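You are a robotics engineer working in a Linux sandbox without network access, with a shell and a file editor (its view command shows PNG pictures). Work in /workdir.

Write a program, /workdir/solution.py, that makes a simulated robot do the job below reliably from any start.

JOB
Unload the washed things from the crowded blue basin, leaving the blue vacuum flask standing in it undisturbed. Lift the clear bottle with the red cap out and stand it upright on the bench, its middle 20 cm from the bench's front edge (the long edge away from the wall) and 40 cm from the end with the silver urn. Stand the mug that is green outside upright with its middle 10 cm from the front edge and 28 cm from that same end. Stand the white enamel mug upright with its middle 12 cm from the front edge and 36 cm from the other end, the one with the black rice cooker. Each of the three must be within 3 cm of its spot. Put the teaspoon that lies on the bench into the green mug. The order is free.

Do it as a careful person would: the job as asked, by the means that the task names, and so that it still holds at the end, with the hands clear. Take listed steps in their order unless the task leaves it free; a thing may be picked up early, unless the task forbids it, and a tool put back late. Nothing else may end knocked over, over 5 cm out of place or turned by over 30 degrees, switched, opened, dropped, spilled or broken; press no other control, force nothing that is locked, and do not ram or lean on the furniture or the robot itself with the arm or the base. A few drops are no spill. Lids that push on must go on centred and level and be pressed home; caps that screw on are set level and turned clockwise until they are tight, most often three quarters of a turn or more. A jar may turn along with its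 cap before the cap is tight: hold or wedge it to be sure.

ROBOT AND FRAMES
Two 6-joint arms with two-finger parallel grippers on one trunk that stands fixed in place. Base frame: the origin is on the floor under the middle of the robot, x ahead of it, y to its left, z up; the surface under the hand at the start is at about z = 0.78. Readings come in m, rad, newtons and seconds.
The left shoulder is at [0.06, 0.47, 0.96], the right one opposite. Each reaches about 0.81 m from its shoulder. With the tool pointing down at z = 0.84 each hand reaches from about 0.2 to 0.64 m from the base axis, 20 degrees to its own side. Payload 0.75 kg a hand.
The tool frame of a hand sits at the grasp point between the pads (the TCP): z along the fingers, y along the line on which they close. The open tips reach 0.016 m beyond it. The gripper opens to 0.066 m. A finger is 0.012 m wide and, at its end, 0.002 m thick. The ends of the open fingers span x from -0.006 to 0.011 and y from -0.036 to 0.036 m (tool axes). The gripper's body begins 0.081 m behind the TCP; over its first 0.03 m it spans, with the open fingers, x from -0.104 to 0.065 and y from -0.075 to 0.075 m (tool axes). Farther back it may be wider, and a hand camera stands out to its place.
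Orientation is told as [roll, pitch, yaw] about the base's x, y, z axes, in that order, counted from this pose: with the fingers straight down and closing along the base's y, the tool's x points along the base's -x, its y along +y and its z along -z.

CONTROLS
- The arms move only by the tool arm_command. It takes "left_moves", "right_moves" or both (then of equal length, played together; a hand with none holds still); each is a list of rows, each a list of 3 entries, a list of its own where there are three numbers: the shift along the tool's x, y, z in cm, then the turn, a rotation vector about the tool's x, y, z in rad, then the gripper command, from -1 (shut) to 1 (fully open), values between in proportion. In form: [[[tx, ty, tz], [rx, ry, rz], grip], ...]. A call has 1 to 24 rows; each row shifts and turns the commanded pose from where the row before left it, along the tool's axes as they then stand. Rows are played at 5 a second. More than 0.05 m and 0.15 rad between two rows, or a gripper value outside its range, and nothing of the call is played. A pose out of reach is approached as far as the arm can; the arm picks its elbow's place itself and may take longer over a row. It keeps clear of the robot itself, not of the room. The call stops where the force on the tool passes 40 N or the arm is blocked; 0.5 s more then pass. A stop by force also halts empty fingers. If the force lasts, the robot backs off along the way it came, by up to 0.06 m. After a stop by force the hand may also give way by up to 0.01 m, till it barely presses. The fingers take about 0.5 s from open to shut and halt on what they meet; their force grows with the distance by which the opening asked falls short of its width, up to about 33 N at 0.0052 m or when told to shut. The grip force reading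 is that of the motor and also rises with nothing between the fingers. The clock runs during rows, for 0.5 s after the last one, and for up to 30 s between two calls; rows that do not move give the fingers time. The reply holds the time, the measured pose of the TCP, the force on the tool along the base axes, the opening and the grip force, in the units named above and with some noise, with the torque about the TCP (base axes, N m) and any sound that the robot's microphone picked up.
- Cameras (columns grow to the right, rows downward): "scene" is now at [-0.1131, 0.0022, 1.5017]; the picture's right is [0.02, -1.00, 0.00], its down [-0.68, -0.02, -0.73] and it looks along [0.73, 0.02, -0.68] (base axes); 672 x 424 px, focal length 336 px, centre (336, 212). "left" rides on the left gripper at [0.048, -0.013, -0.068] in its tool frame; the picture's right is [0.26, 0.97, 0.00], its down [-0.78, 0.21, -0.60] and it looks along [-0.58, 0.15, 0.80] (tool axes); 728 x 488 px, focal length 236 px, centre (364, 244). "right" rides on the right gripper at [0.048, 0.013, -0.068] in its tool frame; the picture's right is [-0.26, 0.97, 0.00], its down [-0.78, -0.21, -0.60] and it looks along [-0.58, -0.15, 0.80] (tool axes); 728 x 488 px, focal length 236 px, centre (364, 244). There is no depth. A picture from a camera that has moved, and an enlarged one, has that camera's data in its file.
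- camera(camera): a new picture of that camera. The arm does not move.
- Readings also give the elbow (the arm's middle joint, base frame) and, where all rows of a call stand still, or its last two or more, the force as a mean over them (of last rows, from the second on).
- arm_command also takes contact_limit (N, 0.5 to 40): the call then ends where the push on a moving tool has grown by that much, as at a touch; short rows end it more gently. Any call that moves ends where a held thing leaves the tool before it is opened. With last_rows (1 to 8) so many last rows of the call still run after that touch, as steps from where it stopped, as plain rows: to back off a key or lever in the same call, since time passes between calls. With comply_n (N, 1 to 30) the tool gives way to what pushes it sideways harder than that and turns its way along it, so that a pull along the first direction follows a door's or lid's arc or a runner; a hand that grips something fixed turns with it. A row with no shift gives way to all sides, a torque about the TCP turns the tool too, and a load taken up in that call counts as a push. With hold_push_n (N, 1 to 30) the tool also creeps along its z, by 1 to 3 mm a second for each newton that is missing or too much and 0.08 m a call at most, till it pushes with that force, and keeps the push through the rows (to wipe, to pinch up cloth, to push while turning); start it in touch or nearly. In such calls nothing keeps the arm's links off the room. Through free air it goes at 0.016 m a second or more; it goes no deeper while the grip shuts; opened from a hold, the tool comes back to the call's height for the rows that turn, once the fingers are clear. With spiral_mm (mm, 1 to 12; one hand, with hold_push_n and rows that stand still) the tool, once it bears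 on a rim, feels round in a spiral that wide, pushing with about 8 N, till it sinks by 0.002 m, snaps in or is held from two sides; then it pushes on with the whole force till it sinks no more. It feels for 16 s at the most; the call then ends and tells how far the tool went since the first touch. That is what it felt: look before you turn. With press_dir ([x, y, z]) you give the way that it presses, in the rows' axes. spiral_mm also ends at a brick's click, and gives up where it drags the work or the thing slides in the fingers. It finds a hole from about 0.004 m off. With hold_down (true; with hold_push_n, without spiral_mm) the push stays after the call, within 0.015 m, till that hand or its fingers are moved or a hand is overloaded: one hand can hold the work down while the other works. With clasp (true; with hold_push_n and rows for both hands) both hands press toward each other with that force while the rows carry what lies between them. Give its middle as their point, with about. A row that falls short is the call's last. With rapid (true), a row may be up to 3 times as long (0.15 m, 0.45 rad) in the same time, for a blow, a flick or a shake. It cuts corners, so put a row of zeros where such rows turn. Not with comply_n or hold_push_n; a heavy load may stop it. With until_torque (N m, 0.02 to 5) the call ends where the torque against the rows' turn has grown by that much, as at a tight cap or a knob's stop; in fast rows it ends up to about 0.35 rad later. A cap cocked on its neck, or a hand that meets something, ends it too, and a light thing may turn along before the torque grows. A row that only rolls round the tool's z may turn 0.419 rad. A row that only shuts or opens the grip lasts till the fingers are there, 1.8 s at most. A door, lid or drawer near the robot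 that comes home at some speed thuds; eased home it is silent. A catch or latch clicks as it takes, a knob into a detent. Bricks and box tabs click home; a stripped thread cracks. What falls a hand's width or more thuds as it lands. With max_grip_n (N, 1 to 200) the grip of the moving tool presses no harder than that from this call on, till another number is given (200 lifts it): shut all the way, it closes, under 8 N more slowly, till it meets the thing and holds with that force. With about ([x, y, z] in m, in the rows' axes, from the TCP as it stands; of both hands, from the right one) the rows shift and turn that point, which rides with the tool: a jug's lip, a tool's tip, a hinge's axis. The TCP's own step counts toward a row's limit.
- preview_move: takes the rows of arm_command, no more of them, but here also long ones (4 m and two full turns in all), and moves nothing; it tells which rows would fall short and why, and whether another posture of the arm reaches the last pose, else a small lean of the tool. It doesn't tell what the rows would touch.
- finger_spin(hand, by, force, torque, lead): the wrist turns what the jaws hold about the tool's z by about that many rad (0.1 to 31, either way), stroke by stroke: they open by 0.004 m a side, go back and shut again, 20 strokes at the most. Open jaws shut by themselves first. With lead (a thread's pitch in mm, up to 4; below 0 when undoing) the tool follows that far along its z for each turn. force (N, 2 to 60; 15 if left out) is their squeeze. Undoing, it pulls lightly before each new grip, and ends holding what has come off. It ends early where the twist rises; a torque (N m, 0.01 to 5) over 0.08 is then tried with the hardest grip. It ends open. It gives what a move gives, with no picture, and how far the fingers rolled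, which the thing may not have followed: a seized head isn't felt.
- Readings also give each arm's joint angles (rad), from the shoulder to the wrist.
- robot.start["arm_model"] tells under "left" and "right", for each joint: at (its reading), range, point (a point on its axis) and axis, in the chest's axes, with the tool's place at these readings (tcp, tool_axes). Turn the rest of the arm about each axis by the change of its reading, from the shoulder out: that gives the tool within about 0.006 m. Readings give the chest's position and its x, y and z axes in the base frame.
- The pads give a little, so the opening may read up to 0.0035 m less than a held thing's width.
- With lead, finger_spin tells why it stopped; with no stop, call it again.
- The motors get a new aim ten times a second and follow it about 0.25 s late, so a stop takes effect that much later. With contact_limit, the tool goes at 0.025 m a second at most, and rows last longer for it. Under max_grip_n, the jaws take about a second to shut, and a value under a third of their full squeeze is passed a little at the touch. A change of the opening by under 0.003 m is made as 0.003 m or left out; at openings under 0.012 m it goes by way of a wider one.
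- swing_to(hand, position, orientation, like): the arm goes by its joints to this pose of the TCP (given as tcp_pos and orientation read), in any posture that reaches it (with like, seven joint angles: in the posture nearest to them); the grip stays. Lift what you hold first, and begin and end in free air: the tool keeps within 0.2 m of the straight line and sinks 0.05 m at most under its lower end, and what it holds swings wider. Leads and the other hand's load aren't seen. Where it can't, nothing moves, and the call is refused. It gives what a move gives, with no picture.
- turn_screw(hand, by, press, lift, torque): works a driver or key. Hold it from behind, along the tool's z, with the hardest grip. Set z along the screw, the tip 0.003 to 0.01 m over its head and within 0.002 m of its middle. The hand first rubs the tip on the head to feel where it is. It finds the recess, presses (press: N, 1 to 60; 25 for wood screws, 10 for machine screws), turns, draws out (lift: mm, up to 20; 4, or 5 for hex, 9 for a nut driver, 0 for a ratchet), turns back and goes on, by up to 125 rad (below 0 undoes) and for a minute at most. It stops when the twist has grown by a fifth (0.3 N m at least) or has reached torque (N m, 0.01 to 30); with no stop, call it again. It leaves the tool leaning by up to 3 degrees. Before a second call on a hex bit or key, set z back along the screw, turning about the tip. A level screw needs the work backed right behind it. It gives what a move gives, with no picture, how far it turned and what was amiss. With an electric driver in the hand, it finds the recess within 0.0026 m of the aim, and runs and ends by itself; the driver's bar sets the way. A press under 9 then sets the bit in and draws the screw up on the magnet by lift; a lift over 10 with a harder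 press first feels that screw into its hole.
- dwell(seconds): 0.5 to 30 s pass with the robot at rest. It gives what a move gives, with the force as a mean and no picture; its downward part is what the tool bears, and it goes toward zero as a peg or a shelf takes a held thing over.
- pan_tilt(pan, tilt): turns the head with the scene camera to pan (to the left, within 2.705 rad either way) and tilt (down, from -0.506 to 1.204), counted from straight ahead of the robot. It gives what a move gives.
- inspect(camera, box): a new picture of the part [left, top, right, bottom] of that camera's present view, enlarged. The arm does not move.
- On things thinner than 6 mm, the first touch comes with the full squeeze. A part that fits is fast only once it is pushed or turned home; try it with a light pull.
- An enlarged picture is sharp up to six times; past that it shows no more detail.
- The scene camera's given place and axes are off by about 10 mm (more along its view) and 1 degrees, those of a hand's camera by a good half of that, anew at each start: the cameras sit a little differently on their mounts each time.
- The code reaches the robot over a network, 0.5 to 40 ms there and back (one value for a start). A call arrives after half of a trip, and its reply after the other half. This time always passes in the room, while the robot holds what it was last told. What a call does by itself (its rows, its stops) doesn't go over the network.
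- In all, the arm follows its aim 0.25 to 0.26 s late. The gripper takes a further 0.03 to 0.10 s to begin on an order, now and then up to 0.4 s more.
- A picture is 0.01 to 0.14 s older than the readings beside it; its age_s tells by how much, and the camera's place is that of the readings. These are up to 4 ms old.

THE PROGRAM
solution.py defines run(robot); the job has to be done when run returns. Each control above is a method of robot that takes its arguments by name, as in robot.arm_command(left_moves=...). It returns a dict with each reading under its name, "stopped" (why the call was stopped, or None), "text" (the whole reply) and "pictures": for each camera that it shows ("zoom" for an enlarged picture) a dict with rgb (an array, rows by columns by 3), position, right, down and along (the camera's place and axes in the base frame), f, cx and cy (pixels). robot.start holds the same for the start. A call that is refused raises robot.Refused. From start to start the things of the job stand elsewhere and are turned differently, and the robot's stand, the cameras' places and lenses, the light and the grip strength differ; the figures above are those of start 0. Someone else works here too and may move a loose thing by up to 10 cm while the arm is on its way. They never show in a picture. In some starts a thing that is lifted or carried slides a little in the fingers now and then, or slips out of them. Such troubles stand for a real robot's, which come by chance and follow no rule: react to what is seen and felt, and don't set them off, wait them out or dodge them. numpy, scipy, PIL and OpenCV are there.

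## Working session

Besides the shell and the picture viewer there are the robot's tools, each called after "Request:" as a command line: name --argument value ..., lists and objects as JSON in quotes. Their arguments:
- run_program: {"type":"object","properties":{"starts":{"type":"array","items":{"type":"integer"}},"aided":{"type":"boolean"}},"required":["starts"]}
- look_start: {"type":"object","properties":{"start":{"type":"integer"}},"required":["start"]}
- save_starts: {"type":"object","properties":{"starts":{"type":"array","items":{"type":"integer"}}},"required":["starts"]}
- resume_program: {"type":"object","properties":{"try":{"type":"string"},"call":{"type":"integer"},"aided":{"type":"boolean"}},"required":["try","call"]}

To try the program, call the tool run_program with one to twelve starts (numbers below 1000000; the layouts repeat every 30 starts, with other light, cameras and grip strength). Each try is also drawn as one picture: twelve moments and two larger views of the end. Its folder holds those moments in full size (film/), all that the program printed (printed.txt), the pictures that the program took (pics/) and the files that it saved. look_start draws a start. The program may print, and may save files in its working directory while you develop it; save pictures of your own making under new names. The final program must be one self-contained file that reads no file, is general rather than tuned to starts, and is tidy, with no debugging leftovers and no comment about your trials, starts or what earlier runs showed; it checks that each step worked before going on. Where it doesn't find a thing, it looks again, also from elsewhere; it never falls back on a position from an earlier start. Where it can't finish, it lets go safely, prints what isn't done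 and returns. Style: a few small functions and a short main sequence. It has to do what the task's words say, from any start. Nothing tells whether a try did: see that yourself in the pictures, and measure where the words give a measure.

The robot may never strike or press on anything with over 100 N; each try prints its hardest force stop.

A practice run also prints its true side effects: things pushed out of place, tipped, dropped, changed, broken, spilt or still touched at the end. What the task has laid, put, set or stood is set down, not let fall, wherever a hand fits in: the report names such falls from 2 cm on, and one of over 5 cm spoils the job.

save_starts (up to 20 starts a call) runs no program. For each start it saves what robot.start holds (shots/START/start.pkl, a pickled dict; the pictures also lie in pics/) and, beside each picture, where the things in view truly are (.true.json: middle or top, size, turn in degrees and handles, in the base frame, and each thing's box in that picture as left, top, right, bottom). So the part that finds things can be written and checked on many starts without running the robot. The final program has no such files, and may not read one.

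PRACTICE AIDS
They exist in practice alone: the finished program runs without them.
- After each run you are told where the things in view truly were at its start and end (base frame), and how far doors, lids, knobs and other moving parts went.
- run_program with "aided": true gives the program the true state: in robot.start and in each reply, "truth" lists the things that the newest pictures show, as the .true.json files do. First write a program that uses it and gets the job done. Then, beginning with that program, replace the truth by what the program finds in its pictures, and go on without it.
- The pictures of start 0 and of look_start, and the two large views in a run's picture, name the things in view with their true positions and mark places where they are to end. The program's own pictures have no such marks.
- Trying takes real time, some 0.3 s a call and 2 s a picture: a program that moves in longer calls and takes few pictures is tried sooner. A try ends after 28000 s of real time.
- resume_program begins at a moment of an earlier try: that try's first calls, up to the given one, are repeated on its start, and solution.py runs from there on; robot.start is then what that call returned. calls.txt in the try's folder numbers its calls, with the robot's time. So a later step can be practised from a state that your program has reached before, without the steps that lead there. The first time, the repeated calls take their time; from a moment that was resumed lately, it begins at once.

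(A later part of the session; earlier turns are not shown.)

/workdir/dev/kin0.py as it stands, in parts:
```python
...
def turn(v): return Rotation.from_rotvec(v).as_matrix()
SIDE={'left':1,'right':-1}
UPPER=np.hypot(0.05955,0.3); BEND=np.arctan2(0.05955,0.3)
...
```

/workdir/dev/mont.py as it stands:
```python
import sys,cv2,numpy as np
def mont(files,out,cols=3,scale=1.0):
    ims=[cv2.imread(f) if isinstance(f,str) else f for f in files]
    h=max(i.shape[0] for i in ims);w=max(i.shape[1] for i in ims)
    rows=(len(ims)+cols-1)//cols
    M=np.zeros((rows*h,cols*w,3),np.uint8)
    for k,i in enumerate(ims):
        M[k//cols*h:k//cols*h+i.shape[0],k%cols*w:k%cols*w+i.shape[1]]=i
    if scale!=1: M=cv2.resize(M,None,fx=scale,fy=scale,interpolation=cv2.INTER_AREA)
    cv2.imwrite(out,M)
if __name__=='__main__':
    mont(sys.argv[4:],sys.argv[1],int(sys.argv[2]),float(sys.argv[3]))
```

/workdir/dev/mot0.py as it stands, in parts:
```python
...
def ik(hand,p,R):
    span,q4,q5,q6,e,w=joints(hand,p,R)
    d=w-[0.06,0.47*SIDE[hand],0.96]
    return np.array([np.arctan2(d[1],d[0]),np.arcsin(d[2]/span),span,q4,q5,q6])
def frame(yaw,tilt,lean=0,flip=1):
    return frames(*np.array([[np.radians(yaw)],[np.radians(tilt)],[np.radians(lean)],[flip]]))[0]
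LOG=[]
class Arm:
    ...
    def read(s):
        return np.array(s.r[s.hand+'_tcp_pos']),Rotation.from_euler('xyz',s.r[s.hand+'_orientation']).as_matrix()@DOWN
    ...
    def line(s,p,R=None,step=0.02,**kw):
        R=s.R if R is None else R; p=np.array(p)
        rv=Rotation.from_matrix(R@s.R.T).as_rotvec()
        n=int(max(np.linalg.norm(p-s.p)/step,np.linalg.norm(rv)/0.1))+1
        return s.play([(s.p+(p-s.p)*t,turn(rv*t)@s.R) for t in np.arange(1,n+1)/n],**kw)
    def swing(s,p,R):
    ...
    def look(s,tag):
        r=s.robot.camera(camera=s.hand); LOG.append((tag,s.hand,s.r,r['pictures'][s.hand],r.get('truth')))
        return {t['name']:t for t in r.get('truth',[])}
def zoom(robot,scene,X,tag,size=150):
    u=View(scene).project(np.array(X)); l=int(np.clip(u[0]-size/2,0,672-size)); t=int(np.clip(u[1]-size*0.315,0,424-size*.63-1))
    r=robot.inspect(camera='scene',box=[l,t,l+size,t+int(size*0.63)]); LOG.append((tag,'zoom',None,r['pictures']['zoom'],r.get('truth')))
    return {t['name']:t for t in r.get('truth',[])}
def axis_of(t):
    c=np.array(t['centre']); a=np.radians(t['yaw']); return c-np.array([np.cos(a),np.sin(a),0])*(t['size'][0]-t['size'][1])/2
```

Request:
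run_program --starts '[0]' --aided true

```text
start 0: the program ran to its end; ended at 146 s after 127 calls; force stops 0; side effects: none; picture: runs/006_start0/film.png
truly, at the start (base frame, m): water bottle middle [0.365, 0.062, 0.889], turned 180.0 degrees; mug middle [0.465, 0.034, 0.831], turned -90.0 degrees; enamel mug middle [0.37, -0.078, 0.824], turned 90.0 degrees; teaspoon middle [0.261, 0.243, 0.787], turned -95.0 degrees; vacuum flask middle [0.475, -0.098, 0.91], turned 180.0 degrees; flask cup middle [0.475, -0.098, 1.016], turned 180.0 degrees; basin middle [0.42, -0.023, 0.855], turned -90.0 degrees; urn tap lever middle [0.52, 0.45, 0.953], turned to 0.0 degrees (shut 0.0, open 60.0); water jug middle [0.685, 0.107, 0.885], turned -90.0 degrees; urn lid middle [0.676, 0.45, 1.187], turned -90.0 degrees; urn heat dial middle [0.567, 0.51, 0.831], turned to 180.0 degrees (shut 180.0, open 0.0); urn middle [0.651, 0.45, 0.975], turned -90.0 degrees
truly, at the end (base frame, m): water bottle middle [0.349, 0.555, 0.885], turned -112.0 degrees; tea bench top [0.535, 0.0, 0.78], turned -90.0 degrees; mug middle [0.409, 0.314, 0.827], turned 127.0 degrees; enamel mug middle [0.37, -0.078, 0.824], turned 90.0 degrees; teaspoon middle [0.261, 0.243, 0.787], turned -95.0 degrees; vacuum flask middle [0.475, -0.098, 0.91], turned 180.0 degrees; urn heat dial middle [0.567, 0.51, 0.831], turned to 180.0 degrees (shut 180.0, open 0.0); basin middle [0.42, -0.023, 0.855], turned -90.0 degrees; urn middle [0.651, 0.45, 0.975], turned -90.0 degrees; water jug middle [0.685, 0.107, 0.885], turned -90.0 degrees; rice cooker lid middle [0.648, -0.45, 0.995], turned -90.0 degrees; flask cup middle [0.475, -0.098, 1.016], turned 180.0 degrees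; urn lid middle [0.676, 0.45, 1.187], turned -90.0 degrees; rice cooker heat dial middle [0.518, -0.45, 0.832], turned to 210.0 degrees (shut 210.0, open 0.0); noodle bowl middle [0.355, -0.5, 0.822], turned 180.0 degrees
truly, parts that move: urn tap lever turns from 0 (shut) to 60 (open) degrees: 0 at the start, 0 to 0 on the way, 0 at the end; urn heat dial turns from 180 (shut) to 0 (open) degrees: 180 at the start, 180 to 180 on the way, 180 at the end; rice cooker heat dial turns from 210 (shut) to 0 (open) degrees: 210 at the start, 210 to 210 on the way, 210 at the end
now lies on the row's line, as far along as the tool got"]
   STOP stopped in row 11 (left hand): the force on the tool changed by as much as was asked; the commanded pose now lies on the row's line, as far along as the tool got
down t 64.6 [0.3247 0.2757 0.8815] err [0. 0. 0.] [0. 0. 0.] F [4.6, -2.0, -2.8] op 0.0046 32.8
{'name': 'mug', 'centre': [0.338, 0.296, 0.828], 'size': [0.116, 0.078, 0.095], 'yaw': -139.0, 'tilt': 2, 'foot_top_z': [0.779, 0.878], 'handles': [[0.297, 0.262, 0.836]]}
(-30, 0, 0, 1, -1, 0.015)
 before [0.34, 0.298, 0.827] -145.0 0
 shut t 71.7 [0.3382 0.2756 0.8788] err [-0.6 -0.3  2.8] [0.1 0.1 0.5] F [2.4, -3.6, 5.4] op 0.005 33.0
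 up t 72.8 [0.3342 0.279  0.9038] err [ -4.6   3.1 -12.2] [1.3 1.8 0.3] F [0.5, -0.7, -12.8] op 0.005 32.6
 held ([0.335, 0.304, 0.854], -145.0, 2, [0.804, 0.904])
(-30, 0, 0, 1, -1, 0.028)
 before [0.341, 0.3, 0.827] -145.0 0
 shut t 83.9 [0.3389 0.2779 0.867 ] err [-0.9  0.   4. ] [0.2 0.  0.5] F [-5.0, 1.1, 3.7] op 0.005 33.1
 up t 85.0 [0.3348 0.2816 0.8913] err [ -5.    3.7 -11.7] [1.5 2.  0.3] F [0.7, -0.5, -11.3] op 0.005 32.8
 held ([0.336, 0.307, 0.853], -148.0, 3, [0.802, 0.903])
(-30, 25, 0, 1, -1, 0.022)
 before [0.341, 0.303, 0.827] -148.0 0
 shut t 96.7 [0.3444 0.2798 0.8752] err [0.7 1.7 4.3] [0.2 0.1 0.6] F [-0.9, 1.8, 5.4] op 0.004 32.9
 up t 97.8 [0.339  0.2835 0.8997] err [ -4.7   5.4 -11.2] [1.5 1.8 0.8] F [1.9, 0.4, -13.1] op 0.0039 32.6
 held ([0.342, 0.312, 0.854], -159.0, 3, [0.804, 0.903])
(-30, 50, 0, 1, -1, 0.018)
 before [0.349, 0.309, 0.827] -160.0 0
 shut t 111.0 [0.3601 0.2772 0.8791] err [0.1 0.5 5.7] [-0.1 -0.5  0.5] F [-0.6, -0.4, -0.4] op 0.005 33.2
 up t 112.2 [0.3542 0.281  0.9015] err [ -5.8   4.3 -11.9] [1.3 2.  0.3] F [-1.7, -4.0, -12.2] op 0.005 33.5
 held ([0.372, 0.317, 0.848], 157.0, 4, [0.796, 0.9])
(-30, 20, 15, 1, -1, 0.022)
 before [0.383, 0.313, 0.827] 156.0 0
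 shut t 125.3 [0.3846 0.2724 0.8705] err [-1.3  3.3  0.3] [0.3 0.4 0.8] F [-3.5, 2.4, -0.2] op 0.0041 32.8
 up t 126.5 [0.3808 0.2753 0.896 ] err [ -5.1   6.2 -14.2] [1.7 1.9 0.9] F [1.0, 0.3, -13.1] op 0.0041 33.2
 held ([0.392, 0.328, 0.86], 146.0, 13, [0.805, 0.915])
(-30, 20, -15, 1, -1, 0.022)
 before [0.405, 0.332, 0.827] 140.0 0
 shut t 138.0 [0.408  0.2884 0.8744] err [1.3 2.1 4.2] [ 0.2 -0.4  0.3] F [0.6, -0.5, 6.7] op 0.0066 33.4
 up t 139.1 [0.4004 0.2906 0.8953] err [ -6.3   4.3 -14.9] [0.8 2.5 0.7] F [1.6, 0.7, -11.8] op 0.0045 33.0
 held ([0.405, 0.327, 0.842], 126.0, 12, [0.784, 0.9])
```

```bash
cd /workdir && head -32 runs/006_start0/printed.txt | sed "s/'size': \[[^]]*\], //; s/'name': //" | cut -c1-260; cat > dev/showlog.py <<'E'
import pickle,sys,cv2,numpy as np
from mont import mont
L=pickle.load(open(sys.argv[1]+'/log.pkl','rb'))
print([(i,l[0]) for i,l in enumerate(L)])
ims=[]
for i in map(int,sys.argv[4:]):
    im=L[i][3]['rgb'][...,::-1].copy(); cv2.putText(im,f'{i} {L[i][0]}',(5,25),0,0.8,(0,255,255),2); ims.append(im)
mont(ims,'/tmp/m.png',int(sys.argv[2]),float(sys.argv[3]))
E
python3 dev/showlog.py runs/006_start0 4 0.66 0 1 3 4 5 6 7 8 11 12 13 14 15 16 17 18
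```

```text
park t 5.5 [0.4008 0.4523 1.2677] err [ 0.8  2.3 -2.3] [-0.9  0.4 -0.4] F [8.1, 1.0, 8.4] op 0.066 0.1
park t 11.6 [ 0.4023 -0.4548  1.2656] err [ 2.3 -4.8 -4.4] [1.2 0.9 0.2] F [8.3, -0.2, 8.1] op 0.066 0.2
[60, 33, 50, 48] 0.21 1.32
pre t 17.3 [0.3173 0.129  1.0457] err [1.3 1.4 4.3] [-0.2 -0.4  0.2] F [0.3, 1.4, 4.9] op 0.066 0.1
{'water bottle', 'centre': [0.365, 0.062, 0.889], 'yaw': 180.0, 'tilt': 0, 'foot_top_z': [0.784, 0.994]}
at t 20.1 [0.3643 0.0654 0.9845] err [-0.7  3.4  0.5] [0.4 0.1 0.2] F [-6.9, 8.8, 1.4] op 0.066 0.0
shut t 21.9 [0.3638 0.0633 0.9854] err [-1.2  1.3  1.4] [-0.4  0.6  0.8] F [-5.7, 10.0, 0.2] op 0.03 32.1
{'water bottle', 'centre': [0.368, 0.063, 0.889], 'yaw': 180.0, 'tilt': 1, 'foot_top_z': [0.784, 0.995]}
lift t 24.3 [0.3597 0.07   1.131 ] err [  4.7  -2.  -28. ] [3.  1.8 0.5] F [1.8, -3.0, -14.3] op 0.0299 31.7
{'water bottle', 'centre': [0.363, 0.074, 1.035], 'yaw': 179.0, 'tilt': 3, 'foot_top_z': [0.928, 1.142]}
over t 31.2 [0.3421 0.5536 1.0068] err [-2.   0.  -3.2] [-1.1  0.5  0.3] F [-3.0, -0.4, 2.3] op 0.0299 33.0
{'water bottle', 'centre': [0.347, 0.555, 0.912], 'yaw': -112.0, 'tilt': 1, 'foot_top_z': [0.806, 1.018]}
dn t 32.2 [0.342  0.5536 1.001 ] err [-2.1  0.  -4. ] [-1.2  0.5  0.4] F [-2.8, 0.4, 3.5] op 0.0299 32.4
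dn t 33.1 [0.3427 0.5533 0.9968] err [-1.4 -0.3 -3.2] [-1.2  0.3  0.3] F [-1.6, 1.0, 2.2] op 0.0299 32.0
dn t 34.0 [0.3424 0.5526 0.9915] err [-1.7 -1.  -3.5] [-1.1  0.4  0.2] F [-2.4, 1.4, 2.4] op 0.0299 32.6
dn t 35.0 [0.3426 0.5523 0.9871] err [-1.5 -1.3 -2.9] [-1.1  0.4  0. ] F [-2.1, 0.5, 2.6] op 0.0299 32.4
dn t 35.9 [0.3427 0.5525 0.9822] err [-1.4 -1.1 -2.8] [-1.1  0.4  0.2] F [-1.9, -0.5, 3.9] op 0.0299 31.8
dn t 36.8 [0.3438 0.5526 0.9803] err [-0.3 -1.   0.3] [-0.9 -0.2  0.1] F [-1.3, -0.2, 5.9] op 0.0298 32.2
dn t 37.8 [0.3455 0.5533 0.9798] err [ 1.4 -0.3  4.8] [-0.8 -1.1  0.3] F [-1.5, 0.3, 10.7] op 0.0298 32.8
dn t 38.7 [0.3469 0.5538 0.9798] err [2.8 0.2 9.8] [-0.5 -2.   0.3] F [-4.5, 0.3, 14.0] op 0.0298 32.1
{'water bottle', 'centre': [0.35, 0.554, 0.885], 'yaw': -112.0, 'tilt': 1, 'foot_top_z': [0.78, 0.991]}
{'water bottle', 'centre': [0.349, 0.555, 0.885], 'yaw': -112.0, 'tilt': 0, 'foot_top_z': [0.78, 0.99]}
pre t 51.4 [0.4684 0.0135 0.9422] err [ 0.3 -1.8  7.5] [-0.1 -0.3 -0.2] F [2.2, -3.0, 5.7] op 0.0448 0.1
{'mug', 'centre': [0.465, 0.034, 0.831], 'yaw': -90.0, 'tilt': 0, 'foot_top_z': [0.784, 0.879], 'handles': [[0.465, -0.02, 0.839]]}
at t 53.1 [0.4702 0.0131 0.8853] err [ 2.1 -2.2 10.6] [-0.5 -0.6 -0.1] F [1.8, -3.8, 7.0] op 0.0448 0.3
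shut t 54.1 [0.4705 0.0138 0.8841] err [ 2.4 -1.5  9.4] [-0.1 -0.6 -0.2] F [-3.4, 6.1, 4.4] op 0.005 32.5
{'mug', 'centre': [0.476, 0.041, 0.833], 'yaw': -117.0, 'tilt': 6, 'foot_top_z': [0.779, 0.886], 'handles': [[0.452, -0.008, 0.835]]}
lift t 56.7 [0.4515 0.0153 1.0277] err [  3.4  -0.  -27. ] [2.2 1.6 0.4] F [0.1, 0.7, -9.5] op 0.0046 32.8
{'mug', 'centre': [0.454, 0.04, 0.975], 'yaw': -116.0, 'tilt': 2, 'foot_top_z': [0.925, 1.024], 'handles': [[0.43, -0.008, 0.981]]}
   EXTRA ["stopped in row 11 (left hand): the force on the tool changed by as much as was asked; the commanded pose now lies on the row's line, as far along as the tool got"]
   STOP stopped in row 11 (left hand): the force on the tool changed by as much as was asked; the commanded pose now lies on the row's line, as far along as the tool got
down t 64.6 [0.3247 0.2757 0.8815] err [0. 0. 0.] [0. 0. 0.] F [4.6, -2.0, -2.8] op 0.0046 32.8
[(0, 'wall'), (1, 'wall'), (2, 'scene'), (3, 'cap10'), (4, 'cap5'), (5, 'cap0'), (6, 'capshut'), (7, 'lift'), (8, 'over'), (9, 'down'), (10, 'rel'), (11, 'basin'), (12, 'g16'), (13, 'g6'), (14, 'g0'), (15, 'at'), (16, 'gshut'), (17, 'glift'), (18, 'lift'), (19, 'gdown'), (20, 'try'), (21, 'try0'), (22, 'held'), (23, 'held'), (24, 'try'), (25, 'try0'), (26, 'held'), (27, 'held'), (28, 'try'), (29, 'try0'), (30, 'held'), (31, 'held'), (32, 'try'), (33, 'try0'), (34, 'held'), (35, 'held'), (36, 'try'), (37, 'try0'), (38, 'held'), (39, 'held'), (40, 'try'), (41, 'try0'), (42, 'held'), (43, 'held')]
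```

View /tmp/m.png

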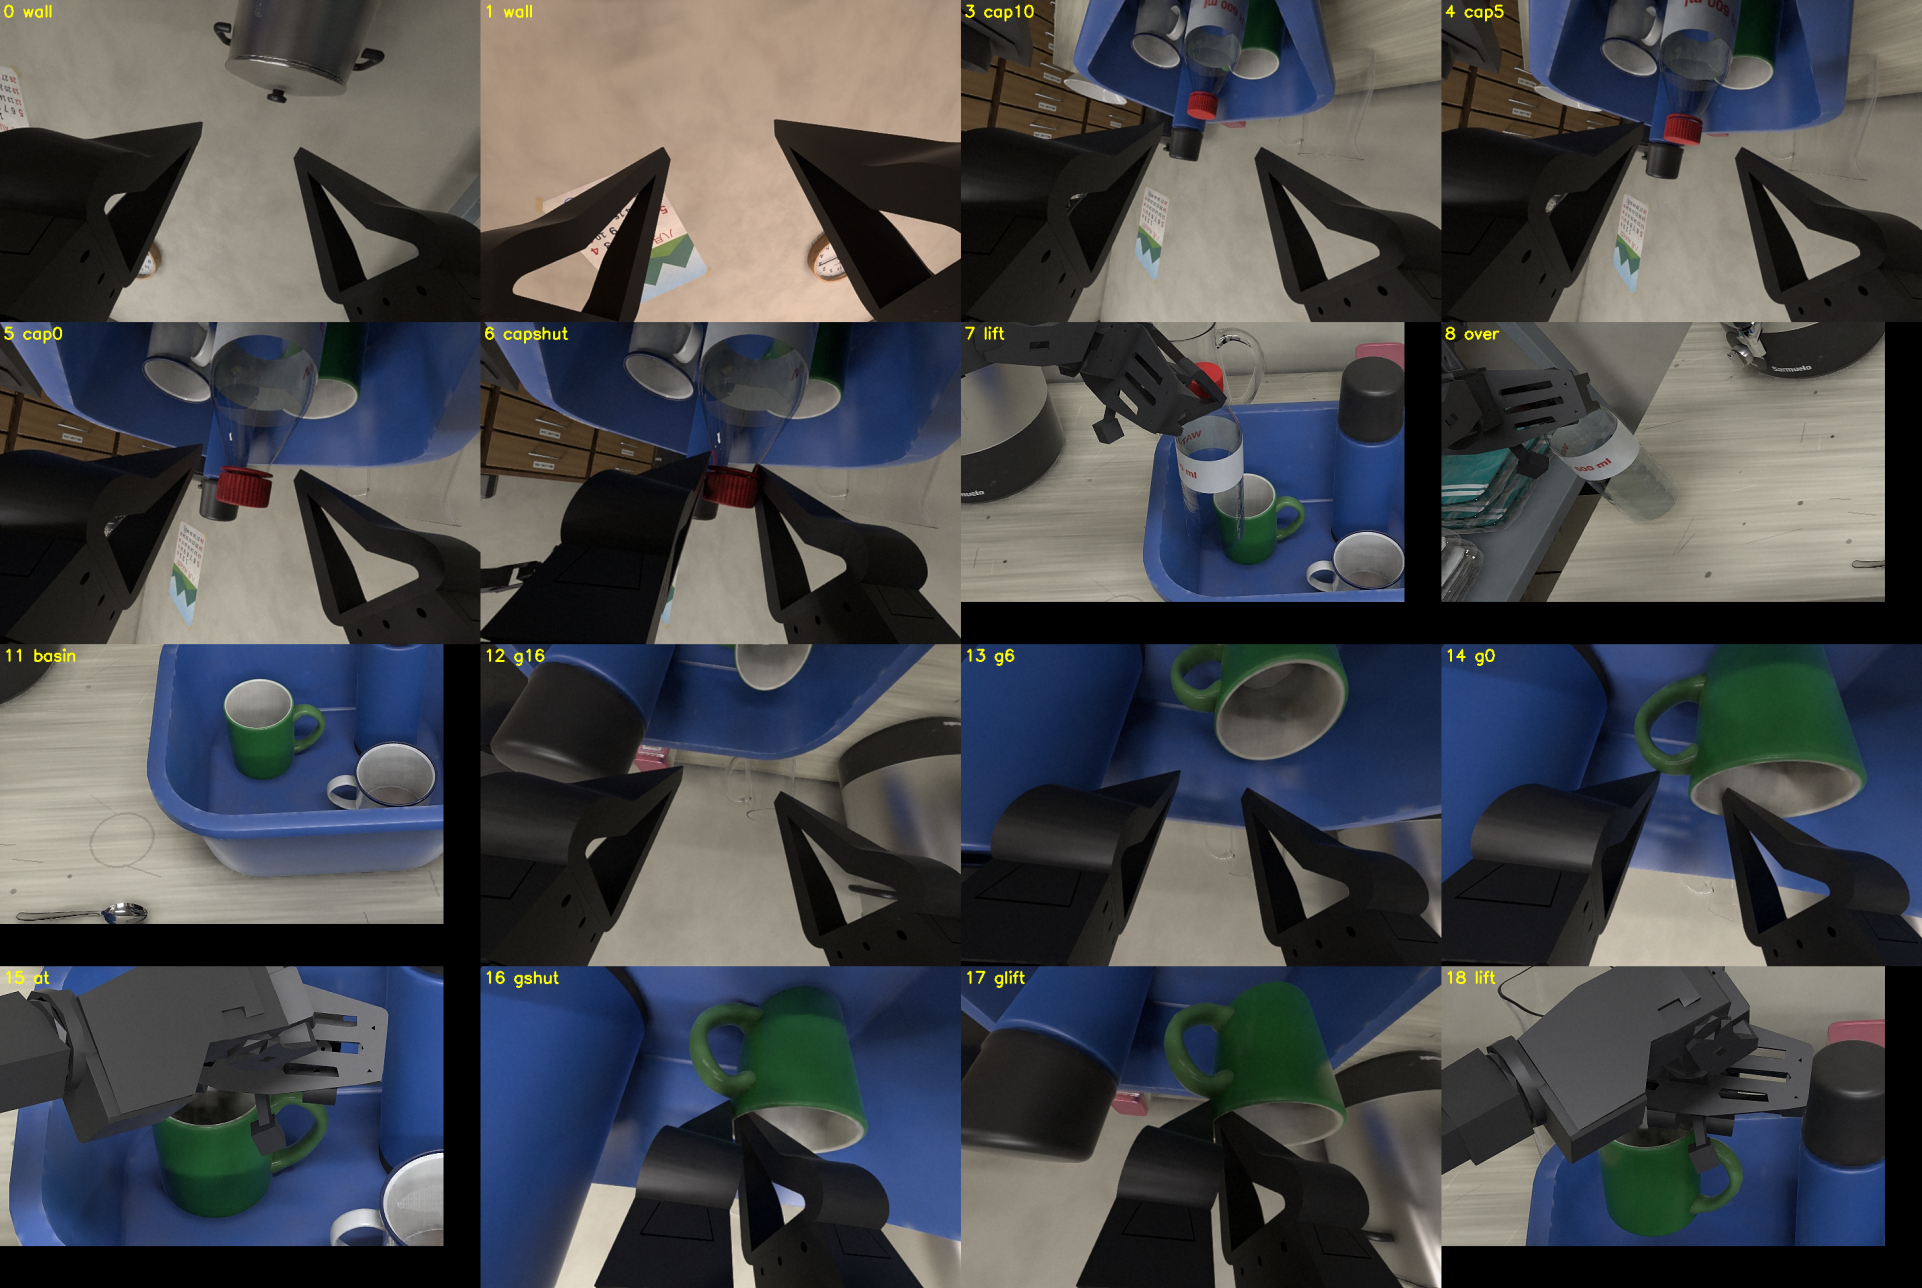

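```bash
cd /workdir
python3 dev/showlog.py runs/006_start0 4 0.66 25 26 27 24 29 30 31 28 33 34 35 32 >/dev/null
```

```text
(no output)
```

View /tmp/m.png

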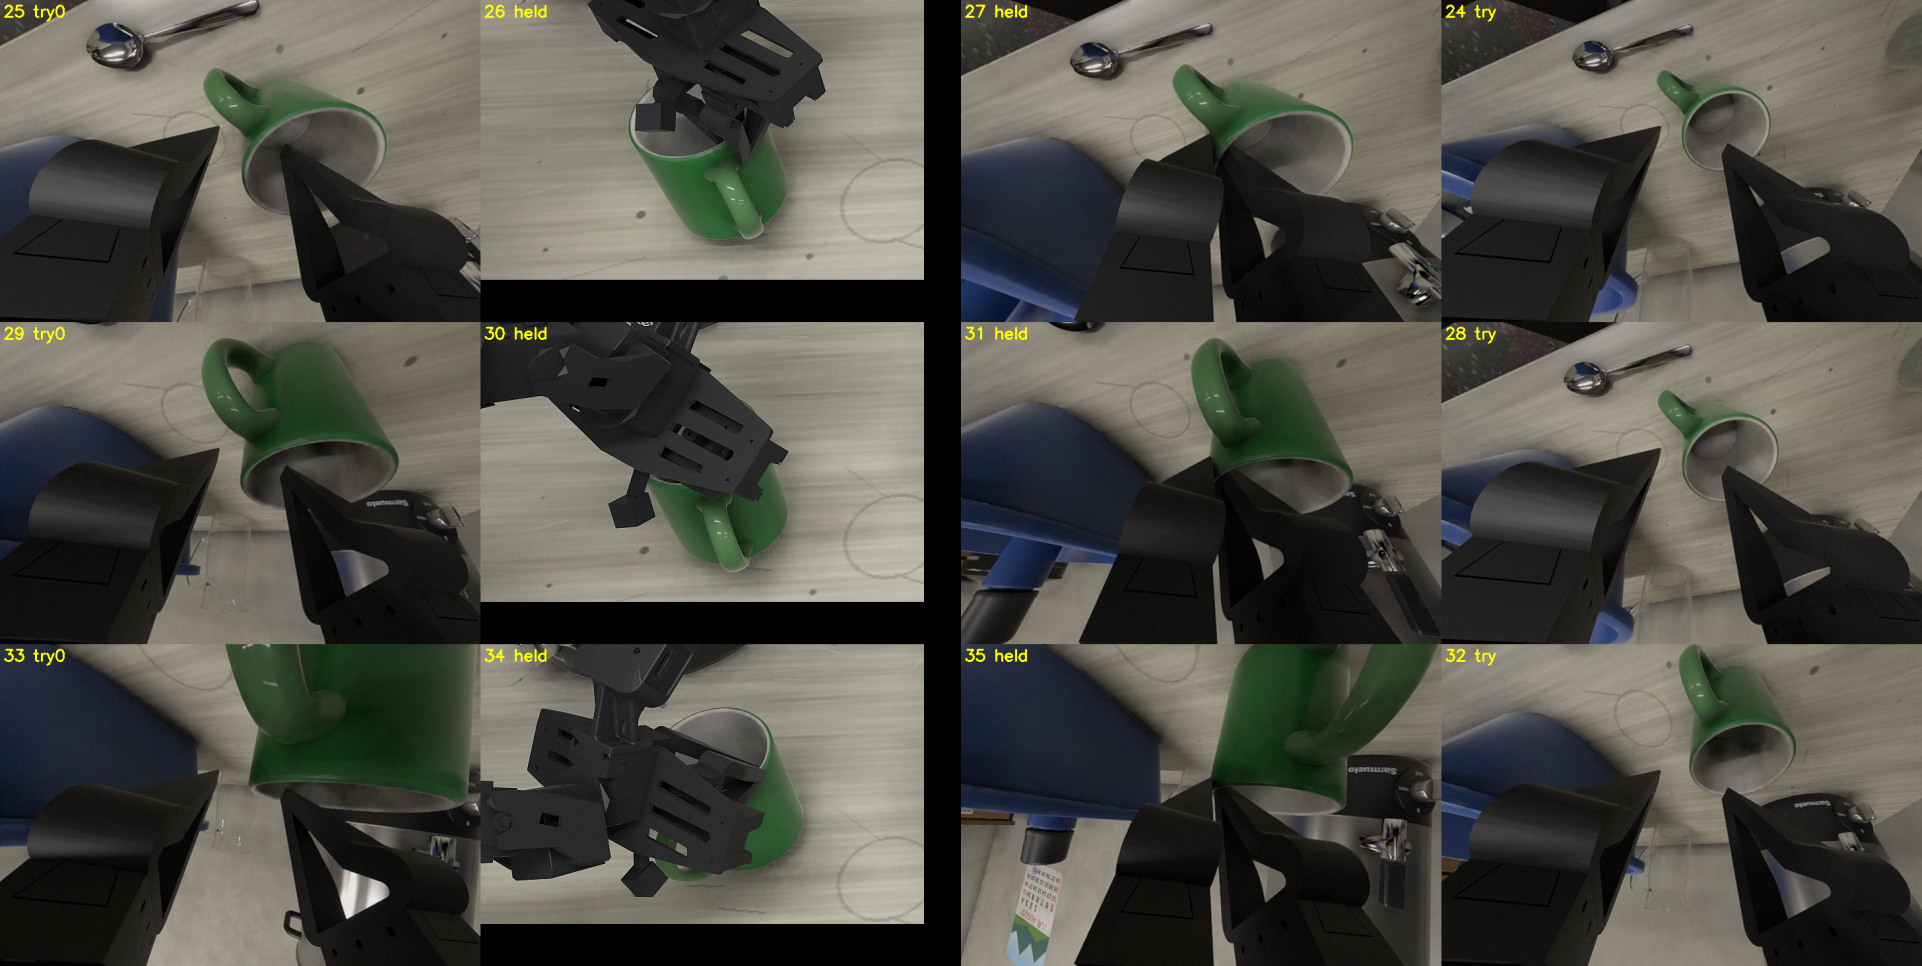

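```bash
cd /workdir && cat > dev/exp2.py <<'E'
UP=np.array([0,0,1.])
J=[]
_play=Arm.play
def play(s,poses,**kw):
    a=[(s.p,s.R)]+list(poses); ok=_play(s,poses,**kw); J.append((s.hand,a,s.read(),s.r[s.hand+'_joint angles'],s.r[s.hand+'_wrist_force'],s.r[s.hand+'_ft_torque'])); return ok
Arm.play=play
def run(robot):
    try: main(robot)
    finally: pickle.dump(LOG,open('log.pkl','wb')); pickle.dump(J,open('j.pkl','wb'))
def main(robot):
    rng=np.random.default_rng(1)
    L,Rr=Arm(robot,'left'),Arm(robot,'right')
    park=lambda a:a.swing([0.40,0.45*SIDE[a.hand],1.27],frame(-15*SIDE[a.hand],75))
    for a in (L,Rr):
        a.line([a.p[0],a.p[1],1.14]); park(a); a.look('wall')
    robot.pan_tilt(pan=-0.05,tilt=0.85)
    r=robot.camera(camera='scene'); scene=r['pictures']['scene']; T={t['name']:t for t in r['truth']}; LOG.append(('scene','scene',None,scene,r['truth']))
    cap=np.array(T['water bottle']['centre'])+[0,0,0.095]
    zoom(robot,scene,cap+[0.05,-0.08,-0.07],'basin',224); zoom(robot,scene,T['teaspoon']['centre'],'spoon',224)
    yaw=np.degrees(np.arctan2(cap[1]-0.47,cap[0]-0.06)); R=frame(yaw,55)
    L.swing(cap-0.08*R[:,2]+0.04*UP,R); L.line(cap-0.08*R[:,2]); L.look('cap8')
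    for i in range(10): L.line(cap-0.1*R[:,2]+rng.uniform(-0.025,0.025,3),turn(rng.uniform(-0.1,0.1,3))@R)
    L.line(cap-0.045*R[:,2],R); L.look('cap4.5'); L.line(cap-0.12*R[:,2])
    sp=np.array(T['teaspoon']['handles'][0])
    L.swing(sp+[0,0.06,0.25],frame(-30,10)); L.line(sp+[0,0.05,0.12],frame(-20,0,-10)); L.look('spoon12')
    for i in range(10): L.line(sp+[0,0.08,0.15]+rng.uniform(-0.025,0.025,3),turn(rng.uniform(-0.1,0.1,3))@frame(-20,0))
    L.line(sp+[0,0.05,0.06],frame(-20,0,-10)); L.look('spoon6'); L.line(sp+[0,0.08,0.25]); park(L)
    e=axis_of(T['enamel mug'])
    Rr.swing([e[0]-0.1,e[1]-0.1,1.15],frame(60,40)); Rr.swing([e[0]-0.05,e[1]-0.03,0.99],frame(85,20)); Rr.look('en12')
    Rr.line([e[0]-0.04,e[1],0.92]); Rr.look('en6')
E
cat dev/vis0.py dev/kin0.py dev/mot0.py dev/exp2.py > solution.py
```

```text
(no output)
```

Request:
run_program --starts '[3,7,13,20]' --aided true

```text
start 3: the program ran to its end; ended at 61 s after 48 calls; force stops 0; side effects: none; picture: runs/007_start3/film.png
truly, at the start (base frame, m): water bottle middle [0.465, -0.004, 0.889], turned 180.0 degrees; tea bench top [0.635, -0.05, 0.78], turned -90.0 degrees; mug middle [0.565, -0.032, 0.831], turned -90.0 degrees; enamel mug middle [0.47, -0.144, 0.824], turned 90.0 degrees; teaspoon middle [0.388, 0.135, 0.787], turned -167.0 degrees; vacuum flask middle [0.575, -0.164, 0.91], turned -180.0 degrees; flask cup middle [0.575, -0.164, 1.016], turned 180.0 degrees; basin middle [0.52, -0.089, 0.855], turned -90.0 degrees; urn tap lever middle [0.62, 0.4, 0.953], turned to 0.0 degrees (shut 0.0, open 60.0)
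truly, at the end (base frame, m): water bottle middle [0.465, -0.004, 0.889], turned 180.0 degrees; tea bench top [0.635, -0.05, 0.78], turned -90.0 degrees; mug middle [0.565, -0.032, 0.831], turned -90.0 degrees; enamel mug middle [0.47, -0.144, 0.824], turned 90.0 degrees; teaspoon middle [0.388, 0.135, 0.787], turned -167.0 degrees; vacuum flask middle [0.575, -0.164, 0.91], turned -180.0 degrees; basin middle [0.52, -0.089, 0.855], turned -90.0 degrees; flask cup middle [0.575, -0.164, 1.016], turned 180.0 degrees; urn tap lever middle [0.62, 0.4, 0.953], turned to 0.0 degrees (shut 0.0, open 60.0); urn lid middle [0.776, 0.4, 1.187], turned -90.0 degrees; rice cooker heat dial middle [0.618, -0.5, 0.832], turned to 210.0 degrees (shut 210.0, open 0.0); noodle bowl middle [0.455, -0.55, 0.822], turned 180.0 degrees; water jug middle [0.785, 0.041, 0.885], turned -90.0 degrees
truly, parts that move: urn tap lever turns from 0 (shut) to 60 (open) degrees: 0 at the start, 0 to 0 on the way, 0 at the end; urn heat dial turns from 180 (shut) to 0 (open) degrees: 180 at the start, 180 to 180 on the way, 180 at the end; rice cooker heat dial turns from 210 (shut) to 0 (open) degrees: 210 at the start, 210 to 210 on the way, 210 at the end

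start 7: the program ran to its end; ended at 62 s after 48 calls; force stops 0; side effects: none; picture: runs/007_start7/film.png
truly, at the start (base frame, m): water bottle middle [0.415, 0.009, 0.889], turned 180.0 degrees; tea bench top [0.585, -0.05, 0.78], turned -90.0 degrees; mug middle [0.515, -0.019, 0.831], turned -90.0 degrees; enamel mug middle [0.42, -0.131, 0.824], turned 90.0 degrees; teaspoon middle [0.475, 0.134, 0.787], turned 180.0 degrees; vacuum flask middle [0.525, -0.151, 0.91], turned 180.0 degrees; flask cup middle [0.525, -0.151, 1.016], turned 180.0 degrees; basin middle [0.47, -0.076, 0.855], turned -90.0 degrees
truly, at the end (base frame, m): water bottle middle [0.415, 0.009, 0.889], turned 180.0 degrees; tea bench top [0.585, -0.05, 0.78], turned -90.0 degrees; mug middle [0.515, -0.019, 0.831], turned -90.0 degrees; enamel mug middle [0.42, -0.131, 0.824], turned 90.0 degrees; teaspoon middle [0.475, 0.134, 0.787], turned 180.0 degrees; vacuum flask middle [0.525, -0.151, 0.91], turned 180.0 degrees; basin middle [0.47, -0.076, 0.855], turned -90.0 degrees; flask cup middle [0.525, -0.151, 1.016], turned 180.0 degrees; urn lid middle [0.726, 0.4, 1.187], turned -90.0 degrees; urn tap lever middle [0.57, 0.4, 0.953], turned to 0.0 degrees (shut 0.0, open 60.0); lid middle [0.765, -0.206, 0.887], turned -90.0 degrees; rice cooker heat dial middle [0.568, -0.5, 0.832], turned to 210.0 degrees (shut 210.0, open 0.0); water jug middle [0.735, 0.054, 0.885], turned -90.0 degrees; noodle bowl middle [0.405, -0.55, 0.822], turned 180.0 degrees
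truly, parts that move: urn tap lever turns from 0 (shut) to 60 (open) degrees: 0 at the start, 0 to 0 on the way, 0 at the end; urn heat dial turns from 180 (shut) to 0 (open) degrees: 180 at the start, 180 to 180 on the way, 180 at the end; rice cooker heat dial turns from 210 (shut) to 0 (open) degrees: 210 at the start, 210 to 210 on the way, 210 at the end

start 13: the program ran to its end; ended at 60 s after 48 calls; force stops 0; side effects: none; picture: runs/007_start13/film.png
truly, at the start (base frame, m): water bottle middle [0.415, 0.011, 0.889], turned 180.0 degrees; tea bench top [0.585, -0.1, 0.78], turned -90.0 degrees; mug middle [0.515, -0.017, 0.831], turned -90.0 degrees; enamel mug middle [0.42, -0.129, 0.824], turned 90.0 degrees; teaspoon middle [0.328, 0.157, 0.787], turned -17.0 degrees; vacuum flask middle [0.525, -0.149, 0.91], turned -180.0 degrees; flask cup middle [0.525, -0.149, 1.016], turned 180.0 degrees; basin middle [0.47, -0.074, 0.855], turned -90.0 degrees; urn tap lever middle [0.57, 0.35, 0.953], turned to 0.0 degrees (shut 0.0, open 60.0)
truly, at the end (base frame, m): water bottle middle [0.415, 0.011, 0.889], turned 180.0 degrees; tea bench top [0.585, -0.1, 0.78], turned -90.0 degrees; mug middle [0.515, -0.017, 0.831], turned -90.0 degrees; enamel mug middle [0.42, -0.129, 0.824], turned 90.0 degrees; teaspoon middle [0.328, 0.157, 0.787], turned -17.0 degrees; vacuum flask middle [0.525, -0.149, 0.91], turned -180.0 degrees; basin middle [0.47, -0.074, 0.855], turned -90.0 degrees; flask cup middle [0.525, -0.149, 1.016], turned 180.0 degrees; urn lid middle [0.726, 0.35, 1.187], turned -90.0 degrees; urn tap lever middle [0.57, 0.35, 0.953], turned to 0.0 degrees (shut 0.0, open 60.0); lid middle [0.765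, -0.204, 0.887], turned -90.0 degrees; water jug middle [0.735, 0.056, 0.885], turned -90.0 degrees
truly, parts that move: urn tap lever turns from 0 (shut) to 60 (open) degrees: 0 at the start, 0 to 0 on the way, 0 at the end; urn heat dial turns from 180 (shut) to 0 (open) degrees: 180 at the start, 180 to 180 on the way, 180 at the end

start 20: the program ran to its end; ended at 60 s after 48 calls; force stops 0; side effects: none; picture: runs/007_start20/film.png
truly, at the start (base frame, m): water bottle middle [0.415, 0.0, 0.889], turned 180.0 degrees; tea bench top [0.585, -0.05, 0.78], turned -90.0 degrees; mug middle [0.515, -0.028, 0.831], turned -90.0 degrees; enamel mug middle [0.42, -0.14, 0.824], turned 90.0 degrees; teaspoon middle [0.332, 0.183, 0.787], turned -131.0 degrees; vacuum flask middle [0.525, -0.16, 0.91], turned 180.0 degrees; flask cup middle [0.525, -0.16, 1.016], turned 180.0 degrees; basin middle [0.47, -0.085, 0.855], turned -90.0 degrees; urn tap lever middle [0.57, 0.4, 0.953], turned to 0.0 degrees (shut 0.0, open 60.0)
truly, at the end (base frame, m): water bottle middle [0.415, 0.0, 0.889], turned 180.0 degrees; tea bench top [0.585, -0.05, 0.78], turned -90.0 degrees; mug middle [0.515, -0.028, 0.831], turned -90.0 degrees; enamel mug middle [0.429, -0.112, 0.824], turned 90.0 degrees; teaspoon middle [0.332, 0.183, 0.787], turned -131.0 degrees; vacuum flask middle [0.525, -0.16, 0.91], turned 180.0 degrees; basin middle [0.47, -0.085, 0.855], turned -90.0 degrees; flask cup middle [0.525, -0.16, 1.016], turned 180.0 degrees; urn lid middle [0.726, 0.4, 1.187], turned -90.0 degrees; urn tap lever middle [0.57, 0.4, 0.953], turned to 0.0 degrees (shut 0.0, open 60.0); lid middle [0.765, -0.215, 0.887], turned -90.0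 degrees; rice cooker heat dial middle [0.568, -0.5, 0.832], turned to 210.0 degrees (shut 210.0, open 0.0); noodle bowl middle [0.405, -0.55, 0.822], turned 180.0 degrees; water jug middle [0.735, 0.045, 0.885], turned -90.0 degrees
truly, parts that move: urn tap lever turns from 0 (shut) to 60 (open) degrees: 0 at the start, 0 to 0 on the way, 0 at the end; urn heat dial turns from 180 (shut) to 0 (open) degrees: 180 at the start, 180 to 180 on the way, 180 at the end; rice cooker heat dial turns from 210 (shut) to 0 (open) degrees: 210 at the start, 210 to 210 on the way, 210 at the end
```

```bash
cd /workdir && cat > dev/t_fric.py <<'E'
exec(open('dev/vis0.py').read()+open('dev/kin0.py').read()+open('dev/mot0.py').read())
np.set_printoptions(precision=4,suppress=True,linewidth=200)
def Q(h,p,R):
    q=ik(h,p,R); s=q[2]
    a=np.arccos((UPPER**2+s*s-0.09)/(2*UPPER*s)); b=np.arccos((s*s+0.09-UPPER**2)/(0.6*s))
    return np.array([q[0],np.pi/2-BEND-q[1]-a,a+b+BEND,*q[3:]])
for s in (3,7,13,20):
    J=[j for j in pickle.load(open(f'runs/007_start{s}/j.pkl','rb')) if j[0]=='left']
    C=[np.array([Q('left',*p) for p in j[1]]) for j in J]; M=np.array([Q('left',*j[2]) for j in J])
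    A=np.array([j[3] for j in J])[:,[0,1,2,4,5,6]]*[-1,1,1,-1,1,-1]
    print(s,'ik-vs-read',(M-A).mean(0),(M-A).std(0))
    out=[]
    for k in range(6):
        best=None
        for d in np.arange(0,0.04,0.0005):
            x=C[0][0,k]; P=[]
            for c in C:
                for v in c[:,k]: x=np.clip(x,v-d,v+d)
                P.append(x)
            e=M[:,k]-P
            if best is None or e.std()<best[2]: best=(d,e.mean(),e.std(),np.abs(e-e.mean()).max())
        out.append(best)
    print(np.array(out).T)
    if s==3:
        for c,m in list(zip(C,M))[3:16]: print(((c[-1]-c[0])*1000).round().astype(int),((m-c[-1])*1000).round().astype(int))
E
python3 dev/t_fric.py; python3 - <<'E'
import sys; sys.path.insert(0,'/workdir/dev')
from mont import mont
import pickle
ims=[]
for s in [3,7,20]:
    L=pickle.load(open(f'/workdir/runs/007_start{s}/log.pkl','rb'))
    ims+=[l[3]['rgb'][...,::-1] for l in L if l[0] in('spoon12','spoon6','en12','en6')]
mont(ims,'/tmp/m.png',4,0.62)
E
```

```text
3 ik-vs-read [-0.0003  0.      1.6527  0.0003 -0.0006 -0.0012] [0.0007 0.0008 0.1808 0.0029 0.001  0.0032]
[[ 0.001   0.0185  0.0105  0.001   0.0095  0.001 ]
 [ 0.0031  0.0042  0.0033 -0.0025  0.0015 -0.001 ]
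 [ 0.0103  0.0039  0.0051  0.0164  0.0077  0.0138]
 [ 0.0379  0.0139  0.0099  0.0529  0.0213  0.0371]]
[   0   36   89    0 -125    0] [ -1 -15   0  24   1 -26]
[ 20 -86 115  83  14  12] [ -3  28 -13   1   7  -8]
[  30   60 -103 -443  -22  277] [ -6 -12  10  15   5 -16]
[ -48  -83  162  424 -111 -299] [  6  22  -2 -15   2   7]
[ -87   32 -133  399  159 -556] [  5 -12   8  -8  -3   7]
[ 103   24   32  -47 -120  134] [ -2 -11 -10   2   8  -6]
[ -86   51 -161 -104  253   71] [  6 -13  13   4 -10  -2]
[  13 -112  237    5 -243  -84] [ -3  29 -13  -4  16   4]
[  23   77 -197 -128  167  220] [ -9 -18  18  23  -7 -32]
[ -31 -101  161  279  -30 -223] [ -3  26  -7   9   8 -18]
[   5  110 -229 -401  185  346] [ -8 -16  14  28  -6 -25]
[  58  141   26  -67 -273  101] [  1 -14  -8  -4  14   5]
[   0 -236  176    0   61    0] [  0  27  -9  15  -5 -15]
7 ik-vs-read [ 0.     -0.0004  1.5263  0.0002 -0.0012 -0.001 ] [0.0007 0.0009 0.4208 0.0025 0.0012 0.0026]
[[ 0.0005  0.0175  0.0115  0.      0.0075  0.    ]
 [ 0.0046  0.0049  0.0038 -0.0133  0.0042  0.0082]
 [ 0.0092  0.0063  0.0048  0.0149  0.0063  0.0121]
 [ 0.0337  0.0112  0.0115  0.0398  0.0183  0.0277]]
13 ik-vs-read [ 0.0001 -0.      1.9082  0.0004 -0.0013 -0.0012] [0.001  0.0008 0.1755 0.0041 0.0012 0.0044]
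[[ 0.0015  0.014   0.009   0.      0.0075  0.003 ]
 [ 0.0033  0.0002  0.0052 -0.001  -0.0006  0.0003]
 [ 0.0089  0.0027  0.0036  0.0177  0.0057  0.0154]
 [ 0.038   0.0067  0.009   0.0581  0.0199  0.0556]]
20 ik-vs-read [ 0.     -0.0001  1.879   0.0004 -0.0011 -0.0009] [0.0009 0.0007 0.1709 0.003  0.0011 0.0034]
[[ 0.0015  0.016   0.008   0.      0.0065  0.    ]
 [ 0.0028  0.0019  0.0035 -0.0035  0.0013  0.0025]
 [ 0.0092  0.0034  0.0038  0.0187  0.006   0.0169]
 [ 0.0334  0.0103  0.0115  0.0527  0.0173  0.0469]]
```

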